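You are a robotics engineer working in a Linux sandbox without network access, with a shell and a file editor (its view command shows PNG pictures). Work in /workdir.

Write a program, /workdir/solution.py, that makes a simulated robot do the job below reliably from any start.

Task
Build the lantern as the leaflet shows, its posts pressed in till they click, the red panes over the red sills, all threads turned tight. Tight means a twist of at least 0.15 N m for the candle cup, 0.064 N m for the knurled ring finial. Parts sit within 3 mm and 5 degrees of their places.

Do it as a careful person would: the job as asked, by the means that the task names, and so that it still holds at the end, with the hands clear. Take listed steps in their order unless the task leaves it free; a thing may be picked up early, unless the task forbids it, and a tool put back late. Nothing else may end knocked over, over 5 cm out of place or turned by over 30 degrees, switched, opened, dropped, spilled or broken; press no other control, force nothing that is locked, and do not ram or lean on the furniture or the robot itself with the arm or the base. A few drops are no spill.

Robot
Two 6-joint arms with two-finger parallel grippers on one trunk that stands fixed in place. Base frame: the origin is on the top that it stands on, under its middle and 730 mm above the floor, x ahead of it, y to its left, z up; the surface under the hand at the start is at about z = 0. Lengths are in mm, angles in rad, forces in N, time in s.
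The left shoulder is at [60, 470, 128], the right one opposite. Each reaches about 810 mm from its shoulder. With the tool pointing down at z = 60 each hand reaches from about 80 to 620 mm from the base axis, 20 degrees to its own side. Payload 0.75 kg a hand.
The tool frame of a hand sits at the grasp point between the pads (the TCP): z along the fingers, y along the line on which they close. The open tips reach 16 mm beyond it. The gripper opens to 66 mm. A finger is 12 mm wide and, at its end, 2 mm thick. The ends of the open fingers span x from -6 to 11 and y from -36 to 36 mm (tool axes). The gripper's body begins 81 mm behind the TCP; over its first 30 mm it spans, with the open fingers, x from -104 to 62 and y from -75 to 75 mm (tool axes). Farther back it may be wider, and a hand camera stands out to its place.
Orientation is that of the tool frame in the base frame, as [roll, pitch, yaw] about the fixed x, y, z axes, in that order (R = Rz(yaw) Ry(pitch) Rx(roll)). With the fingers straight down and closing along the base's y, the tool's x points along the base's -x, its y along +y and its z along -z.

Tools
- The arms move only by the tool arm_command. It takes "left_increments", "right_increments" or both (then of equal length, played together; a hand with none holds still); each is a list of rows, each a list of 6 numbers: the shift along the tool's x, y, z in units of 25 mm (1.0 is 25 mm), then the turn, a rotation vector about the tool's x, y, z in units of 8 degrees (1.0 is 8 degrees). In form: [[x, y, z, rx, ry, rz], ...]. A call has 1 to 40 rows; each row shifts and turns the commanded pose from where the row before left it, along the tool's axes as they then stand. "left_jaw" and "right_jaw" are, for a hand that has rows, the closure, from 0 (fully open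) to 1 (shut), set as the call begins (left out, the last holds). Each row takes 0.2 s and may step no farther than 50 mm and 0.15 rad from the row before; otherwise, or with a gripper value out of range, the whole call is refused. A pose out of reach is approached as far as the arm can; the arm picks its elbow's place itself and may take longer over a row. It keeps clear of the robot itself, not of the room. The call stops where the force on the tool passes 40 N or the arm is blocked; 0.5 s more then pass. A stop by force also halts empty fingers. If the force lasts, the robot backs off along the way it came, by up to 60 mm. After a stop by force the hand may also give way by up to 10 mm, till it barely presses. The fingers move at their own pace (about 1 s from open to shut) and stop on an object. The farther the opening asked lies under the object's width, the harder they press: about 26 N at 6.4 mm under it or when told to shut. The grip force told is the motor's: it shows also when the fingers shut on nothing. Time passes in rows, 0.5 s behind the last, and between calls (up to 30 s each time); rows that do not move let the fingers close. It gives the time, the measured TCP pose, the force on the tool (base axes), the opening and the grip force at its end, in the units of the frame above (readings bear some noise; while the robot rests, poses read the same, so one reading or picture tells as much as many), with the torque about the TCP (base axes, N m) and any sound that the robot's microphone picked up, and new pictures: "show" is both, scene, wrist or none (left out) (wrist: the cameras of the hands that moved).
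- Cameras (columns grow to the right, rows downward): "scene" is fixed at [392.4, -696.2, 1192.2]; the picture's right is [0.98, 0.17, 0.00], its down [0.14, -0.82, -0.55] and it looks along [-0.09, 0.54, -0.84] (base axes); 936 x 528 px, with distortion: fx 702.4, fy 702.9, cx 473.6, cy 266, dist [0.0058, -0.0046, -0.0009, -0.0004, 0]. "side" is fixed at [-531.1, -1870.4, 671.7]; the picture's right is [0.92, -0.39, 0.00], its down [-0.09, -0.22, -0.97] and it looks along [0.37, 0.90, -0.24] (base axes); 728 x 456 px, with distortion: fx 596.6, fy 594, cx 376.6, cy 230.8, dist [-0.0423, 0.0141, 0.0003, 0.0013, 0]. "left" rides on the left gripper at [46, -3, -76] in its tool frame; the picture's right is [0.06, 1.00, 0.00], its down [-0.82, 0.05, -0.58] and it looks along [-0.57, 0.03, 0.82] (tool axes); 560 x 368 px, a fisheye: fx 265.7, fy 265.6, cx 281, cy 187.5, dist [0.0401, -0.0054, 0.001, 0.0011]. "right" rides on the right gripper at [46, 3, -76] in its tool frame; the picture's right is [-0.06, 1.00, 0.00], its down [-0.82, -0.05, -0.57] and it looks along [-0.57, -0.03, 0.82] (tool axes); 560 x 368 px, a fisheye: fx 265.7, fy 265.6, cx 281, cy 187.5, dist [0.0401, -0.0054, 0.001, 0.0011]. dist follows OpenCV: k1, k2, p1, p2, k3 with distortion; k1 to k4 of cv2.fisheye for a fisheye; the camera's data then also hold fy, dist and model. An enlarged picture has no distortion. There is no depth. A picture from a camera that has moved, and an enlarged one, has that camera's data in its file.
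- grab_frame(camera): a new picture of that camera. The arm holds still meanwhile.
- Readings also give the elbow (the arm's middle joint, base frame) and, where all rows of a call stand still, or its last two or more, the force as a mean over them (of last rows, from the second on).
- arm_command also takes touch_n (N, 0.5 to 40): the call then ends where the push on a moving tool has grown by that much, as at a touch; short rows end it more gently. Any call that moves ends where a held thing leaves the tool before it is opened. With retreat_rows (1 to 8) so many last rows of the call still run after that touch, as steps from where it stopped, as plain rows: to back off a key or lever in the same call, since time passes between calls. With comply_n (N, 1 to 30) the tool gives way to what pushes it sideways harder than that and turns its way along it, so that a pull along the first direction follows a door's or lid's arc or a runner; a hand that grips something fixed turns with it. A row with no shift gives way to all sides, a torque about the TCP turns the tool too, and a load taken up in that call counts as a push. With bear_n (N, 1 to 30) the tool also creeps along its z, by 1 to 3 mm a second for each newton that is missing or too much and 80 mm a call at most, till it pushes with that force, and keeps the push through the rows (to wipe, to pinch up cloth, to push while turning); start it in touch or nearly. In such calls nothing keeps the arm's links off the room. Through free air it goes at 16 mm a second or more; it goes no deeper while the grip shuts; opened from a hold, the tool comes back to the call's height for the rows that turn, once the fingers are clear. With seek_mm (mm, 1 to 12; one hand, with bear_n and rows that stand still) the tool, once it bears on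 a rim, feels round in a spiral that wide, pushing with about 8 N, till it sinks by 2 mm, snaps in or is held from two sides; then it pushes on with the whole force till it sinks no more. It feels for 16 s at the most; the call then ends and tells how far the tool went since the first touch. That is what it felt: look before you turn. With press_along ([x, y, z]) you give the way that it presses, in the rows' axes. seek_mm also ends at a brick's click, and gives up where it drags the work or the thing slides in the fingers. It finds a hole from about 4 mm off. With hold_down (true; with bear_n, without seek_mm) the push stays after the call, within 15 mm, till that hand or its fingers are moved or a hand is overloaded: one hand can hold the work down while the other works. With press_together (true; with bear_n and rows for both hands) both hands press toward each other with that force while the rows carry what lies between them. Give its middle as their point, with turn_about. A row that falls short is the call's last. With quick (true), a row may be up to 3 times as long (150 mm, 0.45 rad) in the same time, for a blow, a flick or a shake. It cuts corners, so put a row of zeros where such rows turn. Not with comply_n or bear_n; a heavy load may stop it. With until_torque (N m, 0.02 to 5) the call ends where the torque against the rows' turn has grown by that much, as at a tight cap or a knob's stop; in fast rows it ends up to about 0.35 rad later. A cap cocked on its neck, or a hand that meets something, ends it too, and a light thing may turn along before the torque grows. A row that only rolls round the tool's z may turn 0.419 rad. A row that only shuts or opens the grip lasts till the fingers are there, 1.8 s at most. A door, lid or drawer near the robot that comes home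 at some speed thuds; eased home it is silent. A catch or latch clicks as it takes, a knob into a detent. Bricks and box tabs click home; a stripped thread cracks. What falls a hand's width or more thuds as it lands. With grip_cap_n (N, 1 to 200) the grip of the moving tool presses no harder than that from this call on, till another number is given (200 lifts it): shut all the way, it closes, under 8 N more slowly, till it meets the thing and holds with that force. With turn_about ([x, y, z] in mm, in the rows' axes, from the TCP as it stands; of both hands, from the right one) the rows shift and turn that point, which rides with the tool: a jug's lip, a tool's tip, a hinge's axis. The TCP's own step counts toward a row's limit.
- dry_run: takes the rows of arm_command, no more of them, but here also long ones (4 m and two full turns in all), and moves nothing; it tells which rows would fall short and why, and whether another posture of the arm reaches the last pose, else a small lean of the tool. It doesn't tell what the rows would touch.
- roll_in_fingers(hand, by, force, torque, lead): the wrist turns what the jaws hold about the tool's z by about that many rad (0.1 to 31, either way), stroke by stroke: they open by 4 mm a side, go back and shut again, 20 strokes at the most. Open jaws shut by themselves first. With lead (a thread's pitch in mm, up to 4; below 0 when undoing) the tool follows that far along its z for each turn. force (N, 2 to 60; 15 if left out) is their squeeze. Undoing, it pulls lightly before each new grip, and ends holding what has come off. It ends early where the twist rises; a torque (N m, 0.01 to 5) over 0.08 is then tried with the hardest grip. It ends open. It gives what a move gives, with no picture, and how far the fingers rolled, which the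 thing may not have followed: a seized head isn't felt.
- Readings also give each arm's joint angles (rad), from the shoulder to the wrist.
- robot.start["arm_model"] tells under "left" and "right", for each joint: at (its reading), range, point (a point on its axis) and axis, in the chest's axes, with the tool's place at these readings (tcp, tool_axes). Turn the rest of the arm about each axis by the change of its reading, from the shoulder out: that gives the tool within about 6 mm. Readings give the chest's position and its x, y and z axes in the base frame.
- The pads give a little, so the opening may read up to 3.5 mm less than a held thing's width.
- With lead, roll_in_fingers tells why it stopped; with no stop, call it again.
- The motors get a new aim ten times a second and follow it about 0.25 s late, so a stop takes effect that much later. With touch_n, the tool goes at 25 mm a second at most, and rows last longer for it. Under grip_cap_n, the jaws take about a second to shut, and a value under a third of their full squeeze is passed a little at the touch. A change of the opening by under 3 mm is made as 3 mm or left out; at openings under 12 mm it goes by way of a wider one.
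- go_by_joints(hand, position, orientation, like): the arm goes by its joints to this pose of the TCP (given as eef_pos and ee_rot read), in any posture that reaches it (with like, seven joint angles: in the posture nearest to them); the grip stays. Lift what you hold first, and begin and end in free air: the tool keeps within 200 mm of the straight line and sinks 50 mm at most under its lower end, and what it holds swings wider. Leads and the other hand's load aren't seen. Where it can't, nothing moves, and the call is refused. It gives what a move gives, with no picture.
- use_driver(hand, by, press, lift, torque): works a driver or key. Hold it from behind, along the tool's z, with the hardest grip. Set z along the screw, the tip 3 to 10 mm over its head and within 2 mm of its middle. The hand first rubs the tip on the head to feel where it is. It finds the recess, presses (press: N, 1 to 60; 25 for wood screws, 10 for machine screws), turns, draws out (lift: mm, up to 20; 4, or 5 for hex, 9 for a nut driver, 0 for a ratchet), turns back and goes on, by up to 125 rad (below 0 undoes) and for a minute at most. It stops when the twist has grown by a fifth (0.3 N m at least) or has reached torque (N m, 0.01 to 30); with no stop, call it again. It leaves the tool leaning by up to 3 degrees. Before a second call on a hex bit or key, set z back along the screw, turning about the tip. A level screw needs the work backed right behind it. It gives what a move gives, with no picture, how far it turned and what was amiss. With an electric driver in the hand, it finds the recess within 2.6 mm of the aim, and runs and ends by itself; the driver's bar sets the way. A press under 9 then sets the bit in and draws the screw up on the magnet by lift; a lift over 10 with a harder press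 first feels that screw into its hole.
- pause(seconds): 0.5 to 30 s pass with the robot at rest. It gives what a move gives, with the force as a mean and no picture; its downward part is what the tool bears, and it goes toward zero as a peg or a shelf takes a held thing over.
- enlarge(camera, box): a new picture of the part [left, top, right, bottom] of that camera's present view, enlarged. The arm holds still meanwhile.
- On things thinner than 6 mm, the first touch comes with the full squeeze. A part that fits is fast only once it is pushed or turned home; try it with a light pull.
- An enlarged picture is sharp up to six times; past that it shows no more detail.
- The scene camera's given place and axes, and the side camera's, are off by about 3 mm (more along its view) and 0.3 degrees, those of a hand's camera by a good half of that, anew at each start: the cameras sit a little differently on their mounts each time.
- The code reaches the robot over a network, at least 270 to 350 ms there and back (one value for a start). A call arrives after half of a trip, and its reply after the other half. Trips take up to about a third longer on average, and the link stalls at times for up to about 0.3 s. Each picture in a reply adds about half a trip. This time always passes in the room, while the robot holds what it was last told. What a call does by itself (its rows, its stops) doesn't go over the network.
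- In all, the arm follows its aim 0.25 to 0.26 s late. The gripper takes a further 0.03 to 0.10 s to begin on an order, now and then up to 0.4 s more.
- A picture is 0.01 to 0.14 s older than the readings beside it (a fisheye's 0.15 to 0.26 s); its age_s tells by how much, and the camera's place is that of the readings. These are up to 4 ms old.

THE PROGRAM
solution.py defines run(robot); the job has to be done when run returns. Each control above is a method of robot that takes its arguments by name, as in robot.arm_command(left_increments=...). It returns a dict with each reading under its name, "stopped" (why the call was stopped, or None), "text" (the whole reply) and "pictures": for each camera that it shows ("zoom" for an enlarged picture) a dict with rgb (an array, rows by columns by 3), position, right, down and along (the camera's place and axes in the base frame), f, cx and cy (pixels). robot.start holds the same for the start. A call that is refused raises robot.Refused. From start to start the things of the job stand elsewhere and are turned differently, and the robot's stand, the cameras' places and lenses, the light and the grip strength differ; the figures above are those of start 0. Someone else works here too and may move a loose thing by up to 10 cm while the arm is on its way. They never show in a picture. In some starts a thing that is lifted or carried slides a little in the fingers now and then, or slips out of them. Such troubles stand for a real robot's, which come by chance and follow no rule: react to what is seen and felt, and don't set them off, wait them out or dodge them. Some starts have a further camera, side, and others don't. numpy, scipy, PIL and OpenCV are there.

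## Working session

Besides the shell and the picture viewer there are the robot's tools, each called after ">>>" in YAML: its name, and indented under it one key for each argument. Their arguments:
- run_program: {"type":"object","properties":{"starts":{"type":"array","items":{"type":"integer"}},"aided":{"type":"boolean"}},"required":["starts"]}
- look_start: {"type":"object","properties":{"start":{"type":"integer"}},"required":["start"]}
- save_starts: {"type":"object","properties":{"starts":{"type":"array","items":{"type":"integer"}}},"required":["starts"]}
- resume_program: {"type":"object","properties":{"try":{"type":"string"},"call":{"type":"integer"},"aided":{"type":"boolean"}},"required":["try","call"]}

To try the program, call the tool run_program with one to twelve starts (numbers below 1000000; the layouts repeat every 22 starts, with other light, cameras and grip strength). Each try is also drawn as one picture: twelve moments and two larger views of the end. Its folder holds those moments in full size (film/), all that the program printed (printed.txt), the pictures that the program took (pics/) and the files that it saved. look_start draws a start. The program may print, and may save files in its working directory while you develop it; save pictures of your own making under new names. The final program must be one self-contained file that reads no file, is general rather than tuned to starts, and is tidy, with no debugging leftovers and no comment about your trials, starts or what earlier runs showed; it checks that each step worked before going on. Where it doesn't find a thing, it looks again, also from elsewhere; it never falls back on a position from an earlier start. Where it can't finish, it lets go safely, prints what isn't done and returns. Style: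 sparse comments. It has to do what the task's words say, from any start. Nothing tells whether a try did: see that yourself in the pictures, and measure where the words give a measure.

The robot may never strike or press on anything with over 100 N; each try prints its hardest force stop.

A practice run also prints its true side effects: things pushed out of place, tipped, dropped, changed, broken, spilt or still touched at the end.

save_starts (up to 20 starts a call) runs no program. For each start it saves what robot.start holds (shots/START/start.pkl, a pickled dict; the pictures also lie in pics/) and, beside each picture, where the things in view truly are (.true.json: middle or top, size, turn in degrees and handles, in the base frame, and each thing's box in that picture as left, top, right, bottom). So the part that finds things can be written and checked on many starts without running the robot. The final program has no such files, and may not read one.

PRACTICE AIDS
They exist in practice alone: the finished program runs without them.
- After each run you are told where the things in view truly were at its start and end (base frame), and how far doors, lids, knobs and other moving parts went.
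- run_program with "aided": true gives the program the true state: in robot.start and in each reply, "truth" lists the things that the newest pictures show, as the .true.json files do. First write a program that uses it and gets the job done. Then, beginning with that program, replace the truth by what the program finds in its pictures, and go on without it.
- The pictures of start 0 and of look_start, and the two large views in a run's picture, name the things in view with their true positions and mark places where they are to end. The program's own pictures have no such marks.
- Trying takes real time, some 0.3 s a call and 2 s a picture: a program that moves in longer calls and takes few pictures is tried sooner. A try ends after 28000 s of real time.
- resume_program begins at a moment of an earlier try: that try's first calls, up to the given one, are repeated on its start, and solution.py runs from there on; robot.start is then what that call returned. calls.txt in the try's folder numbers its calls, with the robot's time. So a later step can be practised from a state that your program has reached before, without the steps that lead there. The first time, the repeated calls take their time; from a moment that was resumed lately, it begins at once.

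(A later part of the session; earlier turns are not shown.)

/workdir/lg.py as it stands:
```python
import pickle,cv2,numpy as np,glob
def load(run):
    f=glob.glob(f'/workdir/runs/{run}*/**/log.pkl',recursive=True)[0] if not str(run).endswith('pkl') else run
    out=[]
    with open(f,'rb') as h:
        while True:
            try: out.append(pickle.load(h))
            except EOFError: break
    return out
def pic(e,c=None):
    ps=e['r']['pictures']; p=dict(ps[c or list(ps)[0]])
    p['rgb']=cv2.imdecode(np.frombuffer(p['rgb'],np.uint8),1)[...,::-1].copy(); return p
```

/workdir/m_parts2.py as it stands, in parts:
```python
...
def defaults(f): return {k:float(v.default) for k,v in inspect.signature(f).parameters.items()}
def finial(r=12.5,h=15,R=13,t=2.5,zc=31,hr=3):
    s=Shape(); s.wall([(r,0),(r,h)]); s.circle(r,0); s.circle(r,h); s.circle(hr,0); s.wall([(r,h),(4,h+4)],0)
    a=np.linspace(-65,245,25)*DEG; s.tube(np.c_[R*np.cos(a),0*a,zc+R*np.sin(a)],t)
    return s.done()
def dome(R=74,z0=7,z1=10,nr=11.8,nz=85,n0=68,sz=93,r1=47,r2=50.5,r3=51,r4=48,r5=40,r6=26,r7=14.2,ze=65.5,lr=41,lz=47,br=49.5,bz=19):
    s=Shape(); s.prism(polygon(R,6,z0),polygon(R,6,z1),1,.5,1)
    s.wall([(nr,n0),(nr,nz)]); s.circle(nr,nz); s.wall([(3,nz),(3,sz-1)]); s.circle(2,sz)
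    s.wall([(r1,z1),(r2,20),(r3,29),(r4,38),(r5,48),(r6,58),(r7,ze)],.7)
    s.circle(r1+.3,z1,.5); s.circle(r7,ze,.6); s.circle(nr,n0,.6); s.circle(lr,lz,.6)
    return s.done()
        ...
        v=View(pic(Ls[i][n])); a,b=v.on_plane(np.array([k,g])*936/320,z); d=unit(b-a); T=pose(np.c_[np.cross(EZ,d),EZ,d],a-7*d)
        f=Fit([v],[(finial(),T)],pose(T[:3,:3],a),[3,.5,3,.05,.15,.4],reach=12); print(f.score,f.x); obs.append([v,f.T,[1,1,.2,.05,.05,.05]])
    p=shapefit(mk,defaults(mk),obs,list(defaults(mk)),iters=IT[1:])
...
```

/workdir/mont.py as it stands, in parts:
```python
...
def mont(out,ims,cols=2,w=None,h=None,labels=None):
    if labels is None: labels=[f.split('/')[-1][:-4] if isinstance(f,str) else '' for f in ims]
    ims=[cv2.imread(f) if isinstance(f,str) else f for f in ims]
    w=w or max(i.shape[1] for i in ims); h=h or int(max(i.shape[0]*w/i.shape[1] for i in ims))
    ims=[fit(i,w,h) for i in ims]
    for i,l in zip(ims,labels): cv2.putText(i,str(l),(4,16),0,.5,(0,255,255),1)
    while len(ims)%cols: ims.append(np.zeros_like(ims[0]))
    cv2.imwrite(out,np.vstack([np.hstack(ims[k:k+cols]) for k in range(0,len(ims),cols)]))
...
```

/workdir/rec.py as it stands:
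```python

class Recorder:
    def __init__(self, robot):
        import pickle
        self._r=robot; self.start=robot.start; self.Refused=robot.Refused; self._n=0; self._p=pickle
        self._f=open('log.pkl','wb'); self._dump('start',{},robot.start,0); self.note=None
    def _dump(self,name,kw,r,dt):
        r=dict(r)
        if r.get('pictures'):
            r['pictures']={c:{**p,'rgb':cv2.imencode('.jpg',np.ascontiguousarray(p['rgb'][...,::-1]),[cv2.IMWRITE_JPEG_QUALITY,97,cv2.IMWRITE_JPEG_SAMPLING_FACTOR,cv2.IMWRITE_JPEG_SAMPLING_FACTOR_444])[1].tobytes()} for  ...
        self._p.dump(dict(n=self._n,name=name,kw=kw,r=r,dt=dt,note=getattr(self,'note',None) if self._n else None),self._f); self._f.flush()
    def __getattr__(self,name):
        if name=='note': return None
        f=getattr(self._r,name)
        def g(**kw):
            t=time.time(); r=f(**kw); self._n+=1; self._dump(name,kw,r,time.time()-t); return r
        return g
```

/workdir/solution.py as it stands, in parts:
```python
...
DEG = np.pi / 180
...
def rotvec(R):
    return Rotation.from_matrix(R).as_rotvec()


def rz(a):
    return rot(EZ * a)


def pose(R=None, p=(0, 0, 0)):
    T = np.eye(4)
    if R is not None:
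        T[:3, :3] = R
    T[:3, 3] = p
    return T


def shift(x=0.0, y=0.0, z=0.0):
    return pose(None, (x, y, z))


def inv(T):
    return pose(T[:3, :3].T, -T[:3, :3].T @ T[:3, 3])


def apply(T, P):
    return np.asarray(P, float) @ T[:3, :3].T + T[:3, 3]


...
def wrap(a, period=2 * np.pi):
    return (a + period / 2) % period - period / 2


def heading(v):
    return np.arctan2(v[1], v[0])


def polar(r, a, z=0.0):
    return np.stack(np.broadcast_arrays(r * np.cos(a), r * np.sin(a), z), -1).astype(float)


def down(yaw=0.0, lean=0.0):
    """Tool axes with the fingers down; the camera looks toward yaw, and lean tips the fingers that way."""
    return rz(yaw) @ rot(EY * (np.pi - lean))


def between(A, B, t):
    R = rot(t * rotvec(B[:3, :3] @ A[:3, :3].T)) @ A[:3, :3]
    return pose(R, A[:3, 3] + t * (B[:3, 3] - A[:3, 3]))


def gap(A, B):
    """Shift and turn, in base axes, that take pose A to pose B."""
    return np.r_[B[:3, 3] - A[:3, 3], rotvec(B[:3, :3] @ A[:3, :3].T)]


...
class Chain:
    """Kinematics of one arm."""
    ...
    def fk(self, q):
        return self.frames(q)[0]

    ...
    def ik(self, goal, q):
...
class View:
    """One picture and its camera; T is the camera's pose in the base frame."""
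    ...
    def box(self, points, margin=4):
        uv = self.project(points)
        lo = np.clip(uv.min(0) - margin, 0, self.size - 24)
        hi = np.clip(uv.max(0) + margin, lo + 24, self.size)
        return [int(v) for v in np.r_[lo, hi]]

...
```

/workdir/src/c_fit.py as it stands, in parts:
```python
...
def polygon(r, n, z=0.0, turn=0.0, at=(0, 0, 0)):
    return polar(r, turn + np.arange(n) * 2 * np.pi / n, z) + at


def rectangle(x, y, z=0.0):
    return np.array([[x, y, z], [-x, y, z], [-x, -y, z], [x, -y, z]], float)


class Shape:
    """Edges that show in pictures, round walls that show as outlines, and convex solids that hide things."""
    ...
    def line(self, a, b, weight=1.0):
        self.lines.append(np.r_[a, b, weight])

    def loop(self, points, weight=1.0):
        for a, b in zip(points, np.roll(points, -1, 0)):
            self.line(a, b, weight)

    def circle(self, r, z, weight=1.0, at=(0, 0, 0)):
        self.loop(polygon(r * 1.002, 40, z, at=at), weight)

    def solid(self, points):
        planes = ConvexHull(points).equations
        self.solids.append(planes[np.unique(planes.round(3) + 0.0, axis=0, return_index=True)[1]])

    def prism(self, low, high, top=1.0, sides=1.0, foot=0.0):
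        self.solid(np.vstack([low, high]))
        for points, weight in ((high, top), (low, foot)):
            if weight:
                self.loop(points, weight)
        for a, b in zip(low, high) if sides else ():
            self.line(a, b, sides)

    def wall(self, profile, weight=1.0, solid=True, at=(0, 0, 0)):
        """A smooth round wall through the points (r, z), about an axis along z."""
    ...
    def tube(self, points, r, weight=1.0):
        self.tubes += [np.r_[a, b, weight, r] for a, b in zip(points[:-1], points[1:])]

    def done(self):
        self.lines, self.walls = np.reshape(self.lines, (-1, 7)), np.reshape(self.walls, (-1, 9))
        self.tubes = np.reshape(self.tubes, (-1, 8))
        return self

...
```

View /workdir/v/a.png

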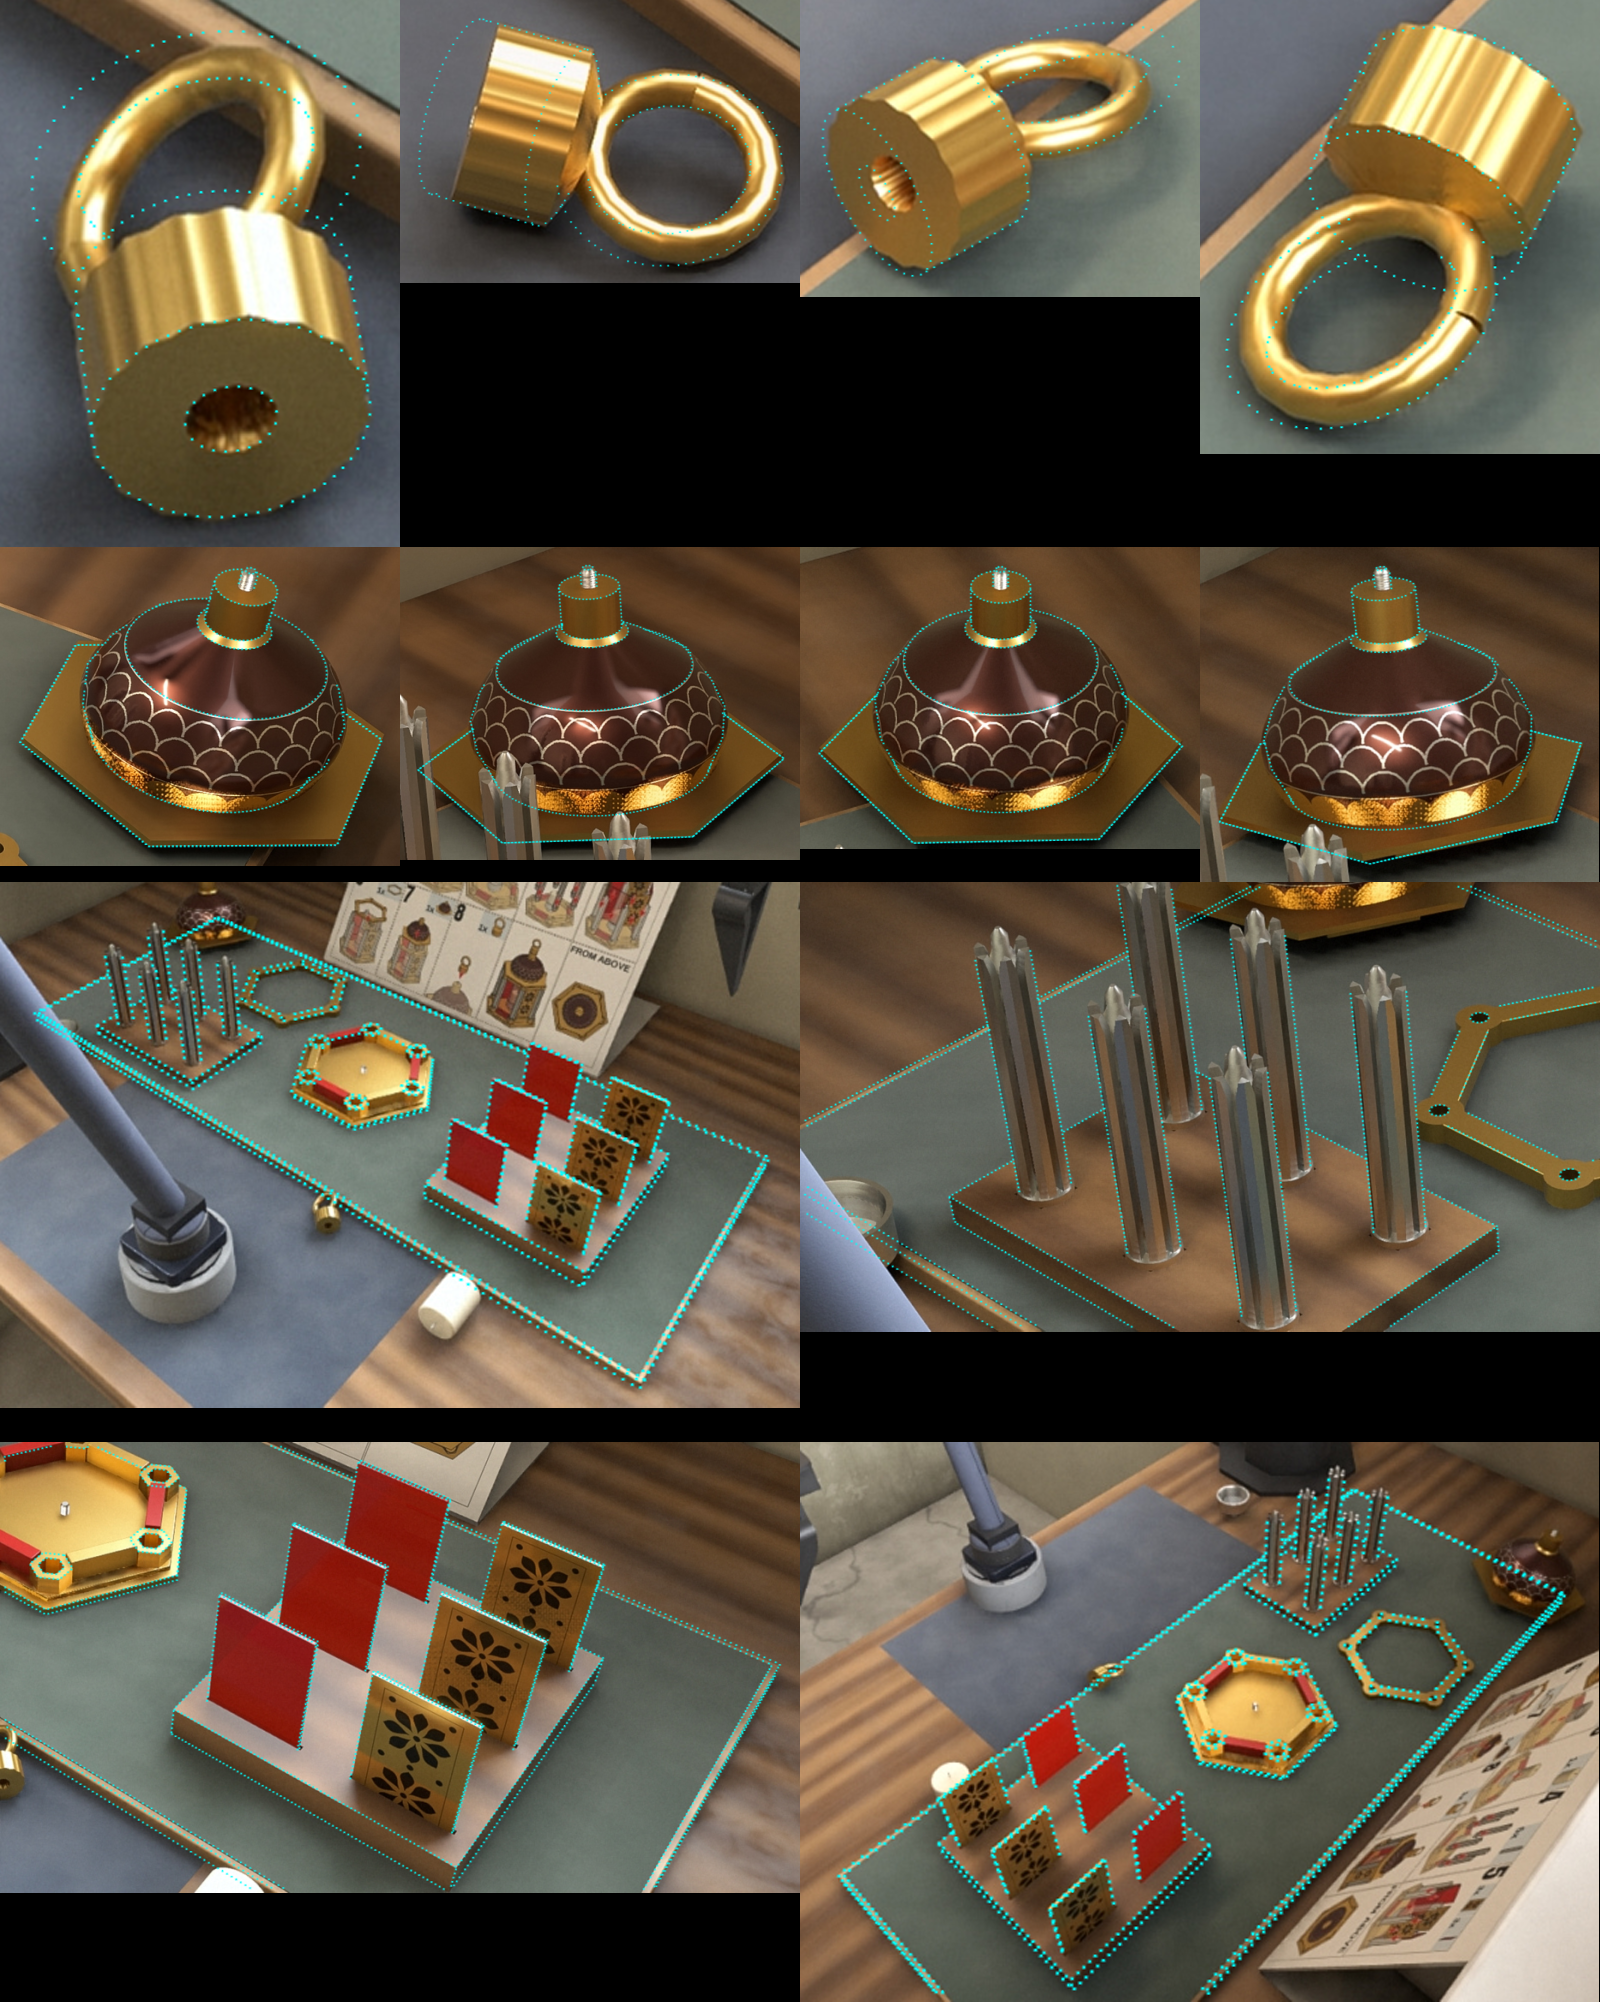

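```bash
cd /workdir; export OMP_NUM_THREADS=1 OPENBLAS_NUM_THREADS=1; sed -i 's/def finial(r=12.5,h=15,R=13,t=2.5,zc=31,hr=3)/def finial(r=12,h=13,R=11,t=2.3,zc=27.5,hr=3.5)/; s/\[3,.5,3,.05,.15,.4\]/[3,.5,3,.05,.15,.7]/; s/z0=7,z1=10,nr=11.8,nz=85,n0=68,sz=93,r1=47,r2=50.5,r3=51,r4=48,r5=40,r6=26,r7=14.2,ze=65.5,lr=41,lz=47/z0=7,z1=9.6,nr=11.85,nz=85,n0=68,sz=93,r1=46,r2=50,r3=51,r4=47.5,r5=41,r6=27,r7=14.2,ze=65.5,lr=38.8,lz=50.3/; s/not in(.R.,.z0.,/not in("R","z0","z1",/' m_parts2.py; python3 m_parts2.py finial; python3 m_parts2.py dome | tail -1
```

```text
0.5443979545773718 [-0.55  0.03 -1.3   0.05 -0.03 -0.06]
0.5385593857175349 [-2.46 -0.13  3.03  0.07  0.13  0.37]
0.6920832633781528 [-0.7   0.04 -0.12  0.2   0.31 -0.33]
0.506597132577765 [ 1.26 -0.04  3.84  0.08 -0.07  0.19]
0.5151268111678811 [ 2.38 -0.05 -0.9   0.04 -0.25  0.11]
r=12.10(0.02) h=13.17(0.06) R=11.13(0.05) t=1.81(0.02) zc=27.93(0.09) hr=3.94(0.05) inl 0.47
nr=11.89(0.03) nz=84.96(0.05) n0=67.98(0.07) sz=92.97(0.09) r1=47.01(0.06) r2=49.16(0.13) r3=51.01(0.11) r4=47.69(0.10) r5=41.62(0.15) r6=27.17(0.23) r7=14.27(0.07) ze=65.55(0.07) lr=38.85(0.04) lz=50.34(0.04) inl 0.66
```

View /workdir/v/finial.png

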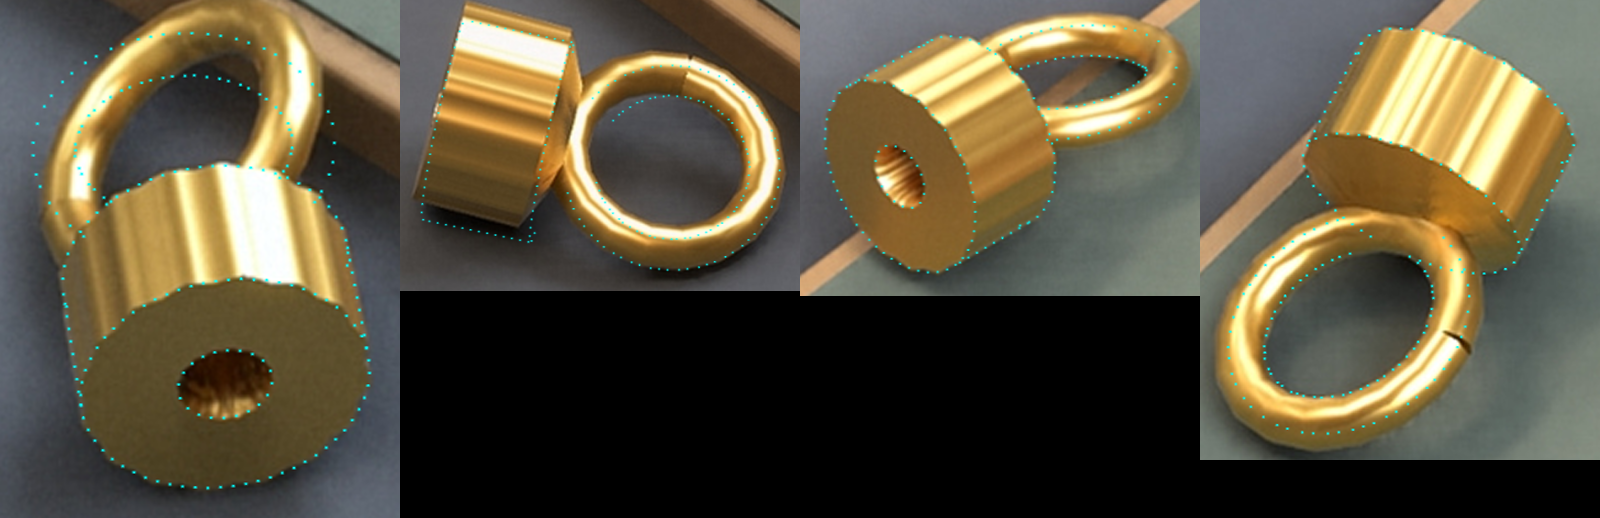

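```bash
cd /workdir; cat > src/d_parts.py <<'E'


# ---------------------------------------------------------------- the kit's parts (mm)

BOARD_TOP = 10.0
POST_CIRCLE, SOCKET_FLOOR, SOCKET_TOP, SILL_TOP, STUD_TOP = 68.0, 8.0, 21.0, 23.8, 16.4
POST_LENGTH, POST_SHOULDER = 125.0, 116.0
PANE_HALF, PANE_HEIGHT = 29.0, 100.0
DOME_PLATE, DOME_NECK, DOME_STUD = 7.0, 85.0, 93.0
POST_HOLES = [(x, y) for y in (165, 225, 285) for x in (-50, -115)]
PANE_SLOTS = [(x, y) for y in (-200, -290) for x in (60, -15, -90)]
POST_RACK, PANE_RACK = (-82.5, 225, 57.5, 85, 12), (-15, -245, 95, 85, 20)


def board_shape():
    s = Shape()
    s.prism(rectangle(165, 410, -BOARD_TOP), rectangle(165, 410), 0.5, 0, 0.2)
    s.loop(rectangle(161, 406))
    for x, y, dx, dy, h in (POST_RACK, PANE_RACK):
        s.prism(rectangle(dx, dy) + [x, y, 0], rectangle(dx, dy, h) + [x, y, 0], 1, 0.5, 0.3)
    return s.done()


def base_shape():
    s = Shape()
    s.prism(polygon(89.5, 6), polygon(89.5, 6, 4), 1, 0, 0.4)
    s.prism(polygon(83.2, 6, 4), polygon(83.2, 6, SOCKET_FLOOR), 0.4, 0, 0)
    for k in range(6):
        at = polar(POST_CIRCLE, k * 60 * DEG)
        corners = [polygon(r, 6, z, 30 * DEG, at) for r in (13.36, 8.24) for z in (SOCKET_FLOOR, SOCKET_TOP)]
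        s.loop(corners[1])
        s.loop(corners[3], 1.5)
        for j in range(6):
            s.solid(np.vstack([c[[j - 1, j]] for c in corners]))
            s.line(corners[0][j], corners[1][j], 0.4)
        T = pose(rz((k * 60 + 30) * DEG)) @ shift(POST_CIRCLE * np.cos(30 * DEG))
        s.prism(apply(T, rectangle(4.85, 22.4, SOCKET_FLOOR)), apply(T, rectangle(4.85, 22.4, SILL_TOP)), 1, 0, 0)
    s.wall([(3, SOCKET_FLOOR), (3, STUD_TOP - 1)])
    s.circle(2, STUD_TOP)
    return s.done()


def post_shape():
    s = Shape()
    s.prism(polygon(7.9, 6, 0, 30 * DEG), polygon(7.9, 6, 12, 30 * DEG), 0, 0.5, 0.5)
    s.wall([(10.5, 12), (10.5, 13.5)], 0)
    s.circle(10.5, 13.5, 1.5)
    s.wall([(4.6, 13.5), (4.6, 110)], 0)
    s.wall([(3, POST_SHOULDER), (3, 121)])
    s.wall([(3, 121), (0.8, POST_LENGTH)])
    for k in range(6):
        T = pose(rz((k * 60 + 30) * DEG))

        def pair(x, y, z):
            return [apply(T @ pose(rz(-side * 30 * DEG)), [x, side * y, z]) for side in (-1, 1)]
        low, high, top = pair(9.18, 1.56, 13.5), pair(9.18, 1.56, 109.6), pair(9.2, 2.95, POST_SHOULDER)
        ridge, tip = apply(T, [[9.67, 0, 13.5], [9.67, 0, POST_SHOULDER]]), apply(T, [5.9, 0, POST_SHOULDER])
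        s.solid(np.vstack([low, high, top, ridge, tip, pair(4.6, 1.56, 13.5), pair(4.6, 1.56, 109.6)]))
        s.line(*ridge, 0.5)
        for a, b, c in zip(low, high, top):
            s.line(a, b)
            s.line(b, c)
        s.loop([ridge[1], top[0], tip, top[1]], 1.5)
    return s.done()


def pane_shape():
    s = Shape()
    s.prism(rectangle(1, PANE_HALF), rectangle(1, PANE_HALF, PANE_HEIGHT), 1, 1, 1)
    return s.done()


def ring_shape():
    s = Shape()
    for k in range(6):
        at = polar(POST_CIRCLE, k * 60 * DEG)
        s.wall([(9.8, 0), (9.8, 9)], 0.5, at=at)
        s.circle(3.75, 9, 2, at)
        T = pose(rz((k * 60 + 30) * DEG))
        s.solid(apply(T, [[x, y * x * 0.577, z] for x in (53.25, 64.6) for y in (-1, 1) for z in (0, 9)]))
        for z, weight in ((9, 1), (0, 0.4)):
            arc = polar(9.8, (k * 60 + np.linspace(-85, 85, 14)) * DEG, z) + at
            for a, b in zip(arc[:-1], arc[1:]):
                s.line(a, b, weight)
            for x in (53.25, 64.6):
                s.line(apply(T, [x, -25, z]), apply(T, [x, 25, z]), weight)
    return s.done()


def dome_shape():
    s = Shape()
    s.prism(polygon(74, 6, DOME_PLATE), polygon(74, 6, 9.6), 1, 0, 0.7)
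    s.wall([(47, 9.6), (49.6, 20), (51, 29), (47.7, 38), (41.3, 48), (27.2, 58), (14.3, 65.5)], 0.6)
    s.wall([(11.9, 68), (11.9, DOME_NECK)])
    s.wall([(3, DOME_NECK), (3, DOME_STUD - 1)])
    for r, z, weight in ((47.3, 9.6, 0.4), (38.85, 50.4, 0.6), (14.3, 65.5, 0.6), (11.9, 68, 0.6),
                         (11.9, DOME_NECK, 1.5), (2, DOME_STUD, 1.5)):
        s.circle(r, z, weight)
    return s.done()


def cup_shape():
    s = Shape()
    for r, z, weight in ((22.2, 30, 1.5), (19.9, 30, 1.5), (22.2, 12.8, 0.7), (11.1, 0, 0.4)):
        s.circle(r, z, weight)
    s.wall([(22.2, 12.8), (22.2, 30)], 0.7, solid=False)
    s.wall([(11.1, 0), (11.1, 12.8)], 0.5)
    s.wall([(22.2, 12.8), (22.2, 14)], 0)
    corners = [polygon(r, 12, z) for r in (22.2, 20.7) for z in (12.8, 30)]
    for j in range(12):
        s.solid(np.vstack([c[[j - 1, j]] for c in corners]))
    return s.done()


def candle_shape():
    s = Shape()
    s.wall([(18.05, 1), (18.05, 44)])
    s.circle(17.8, 44.3)
    s.circle(17.9, 0.8)
    return s.done()


def finial_shape():
    s = Shape()
    s.wall([(12.1, 0), (12.1, 13.2)])
    s.wall([(12.1, 13.2), (4, 17)], 0)
    for r, z in ((12.1, 0), (12.1, 13.2), (3.7, 0)):
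        s.circle(r, z)
    a = np.linspace(-60, 240, 25) * DEG
    s.tube(np.c_[11.2 * np.cos(a), 0 * a, 28 + 11.2 * np.sin(a)], 2.4)
    return s.done()


BOARD, BASE, POST, PANE, RING = board_shape(), base_shape(), post_shape(), pane_shape(), ring_shape()
DOME, CUP, CANDLE, FINIAL = dome_shape(), cup_shape(), candle_shape(), finial_shape()
E
cat > exp3.py <<'E'

def rd(r,h): return pose(Rotation.from_euler('xyz',r[h+'_ee_rot']).as_matrix(),r[h+'_eef_pos'])
def rows_to(A,B,mm=25,rad=0.12):
    g=gap(A,B); n=int(max(1,np.ceil(np.linalg.norm(g[:3])/mm),np.ceil(np.linalg.norm(g[3:])/rad)))
    out=[];P=A
    for i in range(1,n+1):
        Q=between(A,B,i/n); D=inv(P)@Q; out.append([float(x) for x in np.r_[D[:3,3]/25,rotvec(D[:3,:3])/(8*DEG)]]); P=Q
    return out
def run(robot):
    robot=Recorder(robot)
    s=robot.start
    cmd={h:rd(s,h) for h in('left','right')}
    def go(h,T,**kw):
        rows=rows_to(cmd[h],T)+[[0]*6]*2; cmd[h]=T
        robot.note=('go',h,T)
        r=robot.arm_command(**{h+'_increments':rows},**kw)
        if 'out of reach' in r['text'] or r['stopped']: print('short',r['stopped']); cmd[h]=rd(r,h)
        return r
    rng=np.random.default_rng(1)
    park={'left':pose(down(),[270,380,300]),'right':pose(down(),[270,-380,300])}
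    for h in park: go(h,park[h])
    robot.grab_frame(camera='scene')
    for h,sg in(('left',1),('right',-1)):
        ch=Chain(s['arm_model'][h],pose(np.array(s['chest axes']).T,s['chest position']))
        n=0
        while n<(26 if h=='left' else 12):
            p=np.array([rng.uniform(230,420),sg*rng.uniform(-40,300),rng.uniform(190,270)])
            az=heading(p-[60,470*sg,0]); lean=rng.uniform(-.1,.6)
            T=pose(down(az,lean)@rz(rng.uniform(-1.2,1.2)),p); q=ch.ik(T,ch.q0)
            if q is None or q[2]<.5 or abs(q[3])>1: continue
            go(h,T,show='wrist'); n+=1
            if n%6==0:
                for j,d in((0,.05),(5,.1),(3,.08),(4,.08),(1,-.06)):
                    if n==6 or (n==12 and h=='left'):
                        for k in(1,-1):
                            q2=q.copy(); q2[j]+=d*k*(1 if j!=1 or k==1 else .5); go(h,ch.fk(q2)); go(h,T,show='wrist')
        go(h,park[h])
    v=View(s['pictures']['scene']); p=np.array([250,-150,230.]); az=heading(v.T[:3,3]-p)
    for yaw,jaw in((az+np.pi,0),(az+np.pi,1),(az+np.pi/2,1),(az+np.pi/2,0)):
        r=go('right',pose(down(wrap(yaw)),p),right_jaw=jaw); robot.pause(seconds=1)
        robot.enlarge(camera='scene',box=v.box(p+np.array([[x,y,z] for x in(-70,70) for y in(-70,70) for z in(-10,130)])))
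        robot.grab_frame(camera='right')
E
cat src/*.py rec.py exp3.py > solution.py
```

```text
(no output)
```

>>> run_program:
  starts: [11,19]

```text
start 11: the program ran to its end; ended at 254 s after 119 calls; force stops 0; side effects: none; picture: runs/007_start11/film.png
truly, at the start (base frame, mm): red glass pane middle [229.0, -168.0, 60.0], turned -92.0 degrees; brass flower panel middle [226.0, -258.0, 60.0], turned -92.0 degrees; red glass pane middle [303.0, -170.0, 60.0], turned -92.0 degrees; brass flower panel middle [301.0, -260.0, 60.0], turned -92.0 degrees; red glass pane middle [378.0, -172.0, 60.0], turned -92.0 degrees; brass flower panel middle [376.0, -262.0, 60.0], turned -92.0 degrees; pillar candle middle [112.0, -217.0, 18.0], turned -91.0 degrees; crown ring middle [408.0, 205.0, 15.0], turned -92.0 degrees; lantern dome middle [465.0, 409.0, 56.0], turned -87.0 degrees; fluted post middle [215.0, 197.0, 73.0], turned -92.0 degrees; fluted post middle [216.0, 257.0, 73.0], turned -92.0 degrees; fluted post middle [218.0, 317.0, 73.0], turned -92.0 degrees; fluted post middle [280.0, 195.0, 73.0], turned -92.0 degrees; fluted post middle [281.0, 255.0, 73.0], turned -92.0 degrees; fluted post middle [283.0, 315.0, 73.0], turned -92.0 degrees; candle cup middle [154.0, 360.0, 15.0], turned 88.0 degrees
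truly, at the end (base frame, mm): red glass pane middle [229.0, -168.0, 60.0], turned -92.0 degrees; brass flower panel middle [226.0, -258.0, 60.0], turned -92.0 degrees; red glass pane middle [303.0, -170.0, 60.0], turned -92.0 degrees; brass flower panel middle [301.0, -260.0, 60.0], turned -92.0 degrees; red glass pane middle [378.0, -172.0, 60.0], turned -92.0 degrees; brass flower panel middle [376.0, -262.0, 60.0], turned -92.0 degrees; pillar candle middle [112.0, -217.0, 18.0], turned -91.0 degrees; crown ring middle [408.0, 205.0, 15.0], turned -92.0 degrees; lantern dome middle [465.0, 409.0, 56.0], turned -87.0 degrees; fluted post middle [215.0, 197.0, 73.0], turned -92.0 degrees; fluted post middle [216.0, 257.0, 73.0], turned -92.0 degrees; fluted post middle [218.0, 317.0, 73.0], turned -92.0 degrees; fluted post middle [280.0, 195.0, 73.0], turned -92.0 degrees; fluted post middle [281.0, 255.0, 73.0], turned -92.0 degrees; fluted post middle [283.0, 315.0, 73.0], turned -92.0 degrees; candle cup middle [154.0, 360.0, 15.0], turned 88.0 degrees
short stopped in row 6 (left hand): the arm was blocked (upper arm on something outside); the commanded pose is now the measured one
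short stopped in row 8 (left hand): the arm was blocked (upper arm on something outside); the commanded pose is now the measured one

start 19: the program ran to its end; ended at 255 s after 119 calls; force stops 0; side effects: none; picture: runs/007_start19/film.png
truly, at the start (base frame, mm): red glass pane middle [257.0, -136.0, 60.0], turned -94.0 degrees; brass flower panel middle [251.0, -226.0, 60.0], turned -94.0 degrees; red glass pane middle [332.0, -141.0, 60.0], turned -94.0 degrees; brass flower panel middle [326.0, -231.0, 60.0], turned -94.0 degrees; red glass pane middle [406.0, -146.0, 60.0], turned -94.0 degrees; brass flower panel middle [400.0, -236.0, 60.0], turned -94.0 degrees; pillar candle middle [202.0, -376.0, 23.0], turned 117.0 degrees; crown ring middle [451.0, 230.0, 15.0], turned -94.0 degrees; lantern dome middle [494.0, 431.0, 57.0], turned -104.0 degrees; fluted post middle [257.0, 230.0, 73.0], turned -94.0 degrees; fluted post middle [261.0, 290.0, 73.0], turned -94.0 degrees; fluted post middle [265.0, 350.0, 73.0], turned -94.0 degrees; fluted post middle [322.0, 226.0, 73.0], turned -94.0 degrees; fluted post middle [326.0, 285.0, 73.0], turned -94.0 degrees; fluted post middle [330.0, 345.0, 73.0], turned -94.0 degrees; candle cup middle [327.0, 465.0, 25.0], turned -124.0 degrees
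truly, at the end (base frame, mm): red glass pane middle [257.0, -136.0, 60.0], turned -94.0 degrees; brass flower panel middle [251.0, -226.0, 60.0], turned -94.0 degrees; red glass pane middle [332.0, -141.0, 60.0], turned -94.0 degrees; brass flower panel middle [326.0, -231.0, 60.0], turned -94.0 degrees; red glass pane middle [406.0, -146.0, 60.0], turned -94.0 degrees; brass flower panel middle [400.0, -236.0, 60.0], turned -94.0 degrees; pillar candle middle [202.0, -376.0, 23.0], turned 117.0 degrees; crown ring middle [451.0, 230.0, 15.0], turned -94.0 degrees; lantern dome middle [494.0, 431.0, 57.0], turned -104.0 degrees; fluted post middle [257.0, 230.0, 73.0], turned -94.0 degrees; fluted post middle [261.0, 290.0, 73.0], turned -94.0 degrees; fluted post middle [265.0, 350.0, 73.0], turned -94.0 degrees; fluted post middle [322.0, 226.0, 73.0], turned -94.0 degrees; fluted post middle [326.0, 285.0, 73.0], turned -94.0 degrees; fluted post middle [330.0, 345.0, 73.0], turned -94.0 degrees; candle cup middle [327.0, 465.0, 25.0], turned -124.0 degrees
```

```bash
cd /workdir; ls runs; wc -l runs/007*/calls.txt; tail -n1 runs/007*/calls.txt
```

```text
003_start15
004_start14
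005_start14
006_start11
006_start15
006_start19
006_start21
006_start7
006_start9
007_start11
007_start19
 119 runs/007_start11/calls.txt
 119 runs/007_start19/calls.txt
 238 total
==> runs/007_start11/calls.txt <==
119 253.6 s grab_frame

==> runs/007_start19/calls.txt <==
119 254.8 s grab_frame
```

```bash
cd /workdir; export OMP_NUM_THREADS=1 OPENBLAS_NUM_THREADS=1; cat > t1.py <<'E'
from dev import *
L=load('007_start11')
for e in L:
    r=e['r']
    if r['stopped']: print(e['n'],r['stopped'],r['left_eef_pos'],r['left_joint angles'],r['left_elbow'],r['left_contact_force'],e['note'][2][:3,3])
L=load('007_start19')
mont('v/a.png',[pic(L[n])['rgb'][...,::-1][:,150:790] for n in (106,110,114,118)],4,480)
E
python3 t1.py
```

```text
4 stopped in row 6 (left hand): the arm was blocked (upper arm on something outside); the commanded pose is now the measured one [312.6, 326.7, 231.6] [0.506, -0.452, 0.0, 2.037, 0.016, 1.211, 0.438] [-8.1, 508.1, 424.0] [-0.8, 2.0, -2.8] [327.25 283.16 201.53]
33 stopped in row 8 (left hand): the arm was blocked (upper arm on something outside); the commanded pose is now the measured one [294.3, 243.1, 226.1] [0.771, -0.396, 0.0, 2.042, -0.003, 1.04, 0.269] [15.9, 513.1, 428.0] [1.1, 0.1, 0.8] [245.49 250.78 258.9 ]
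```

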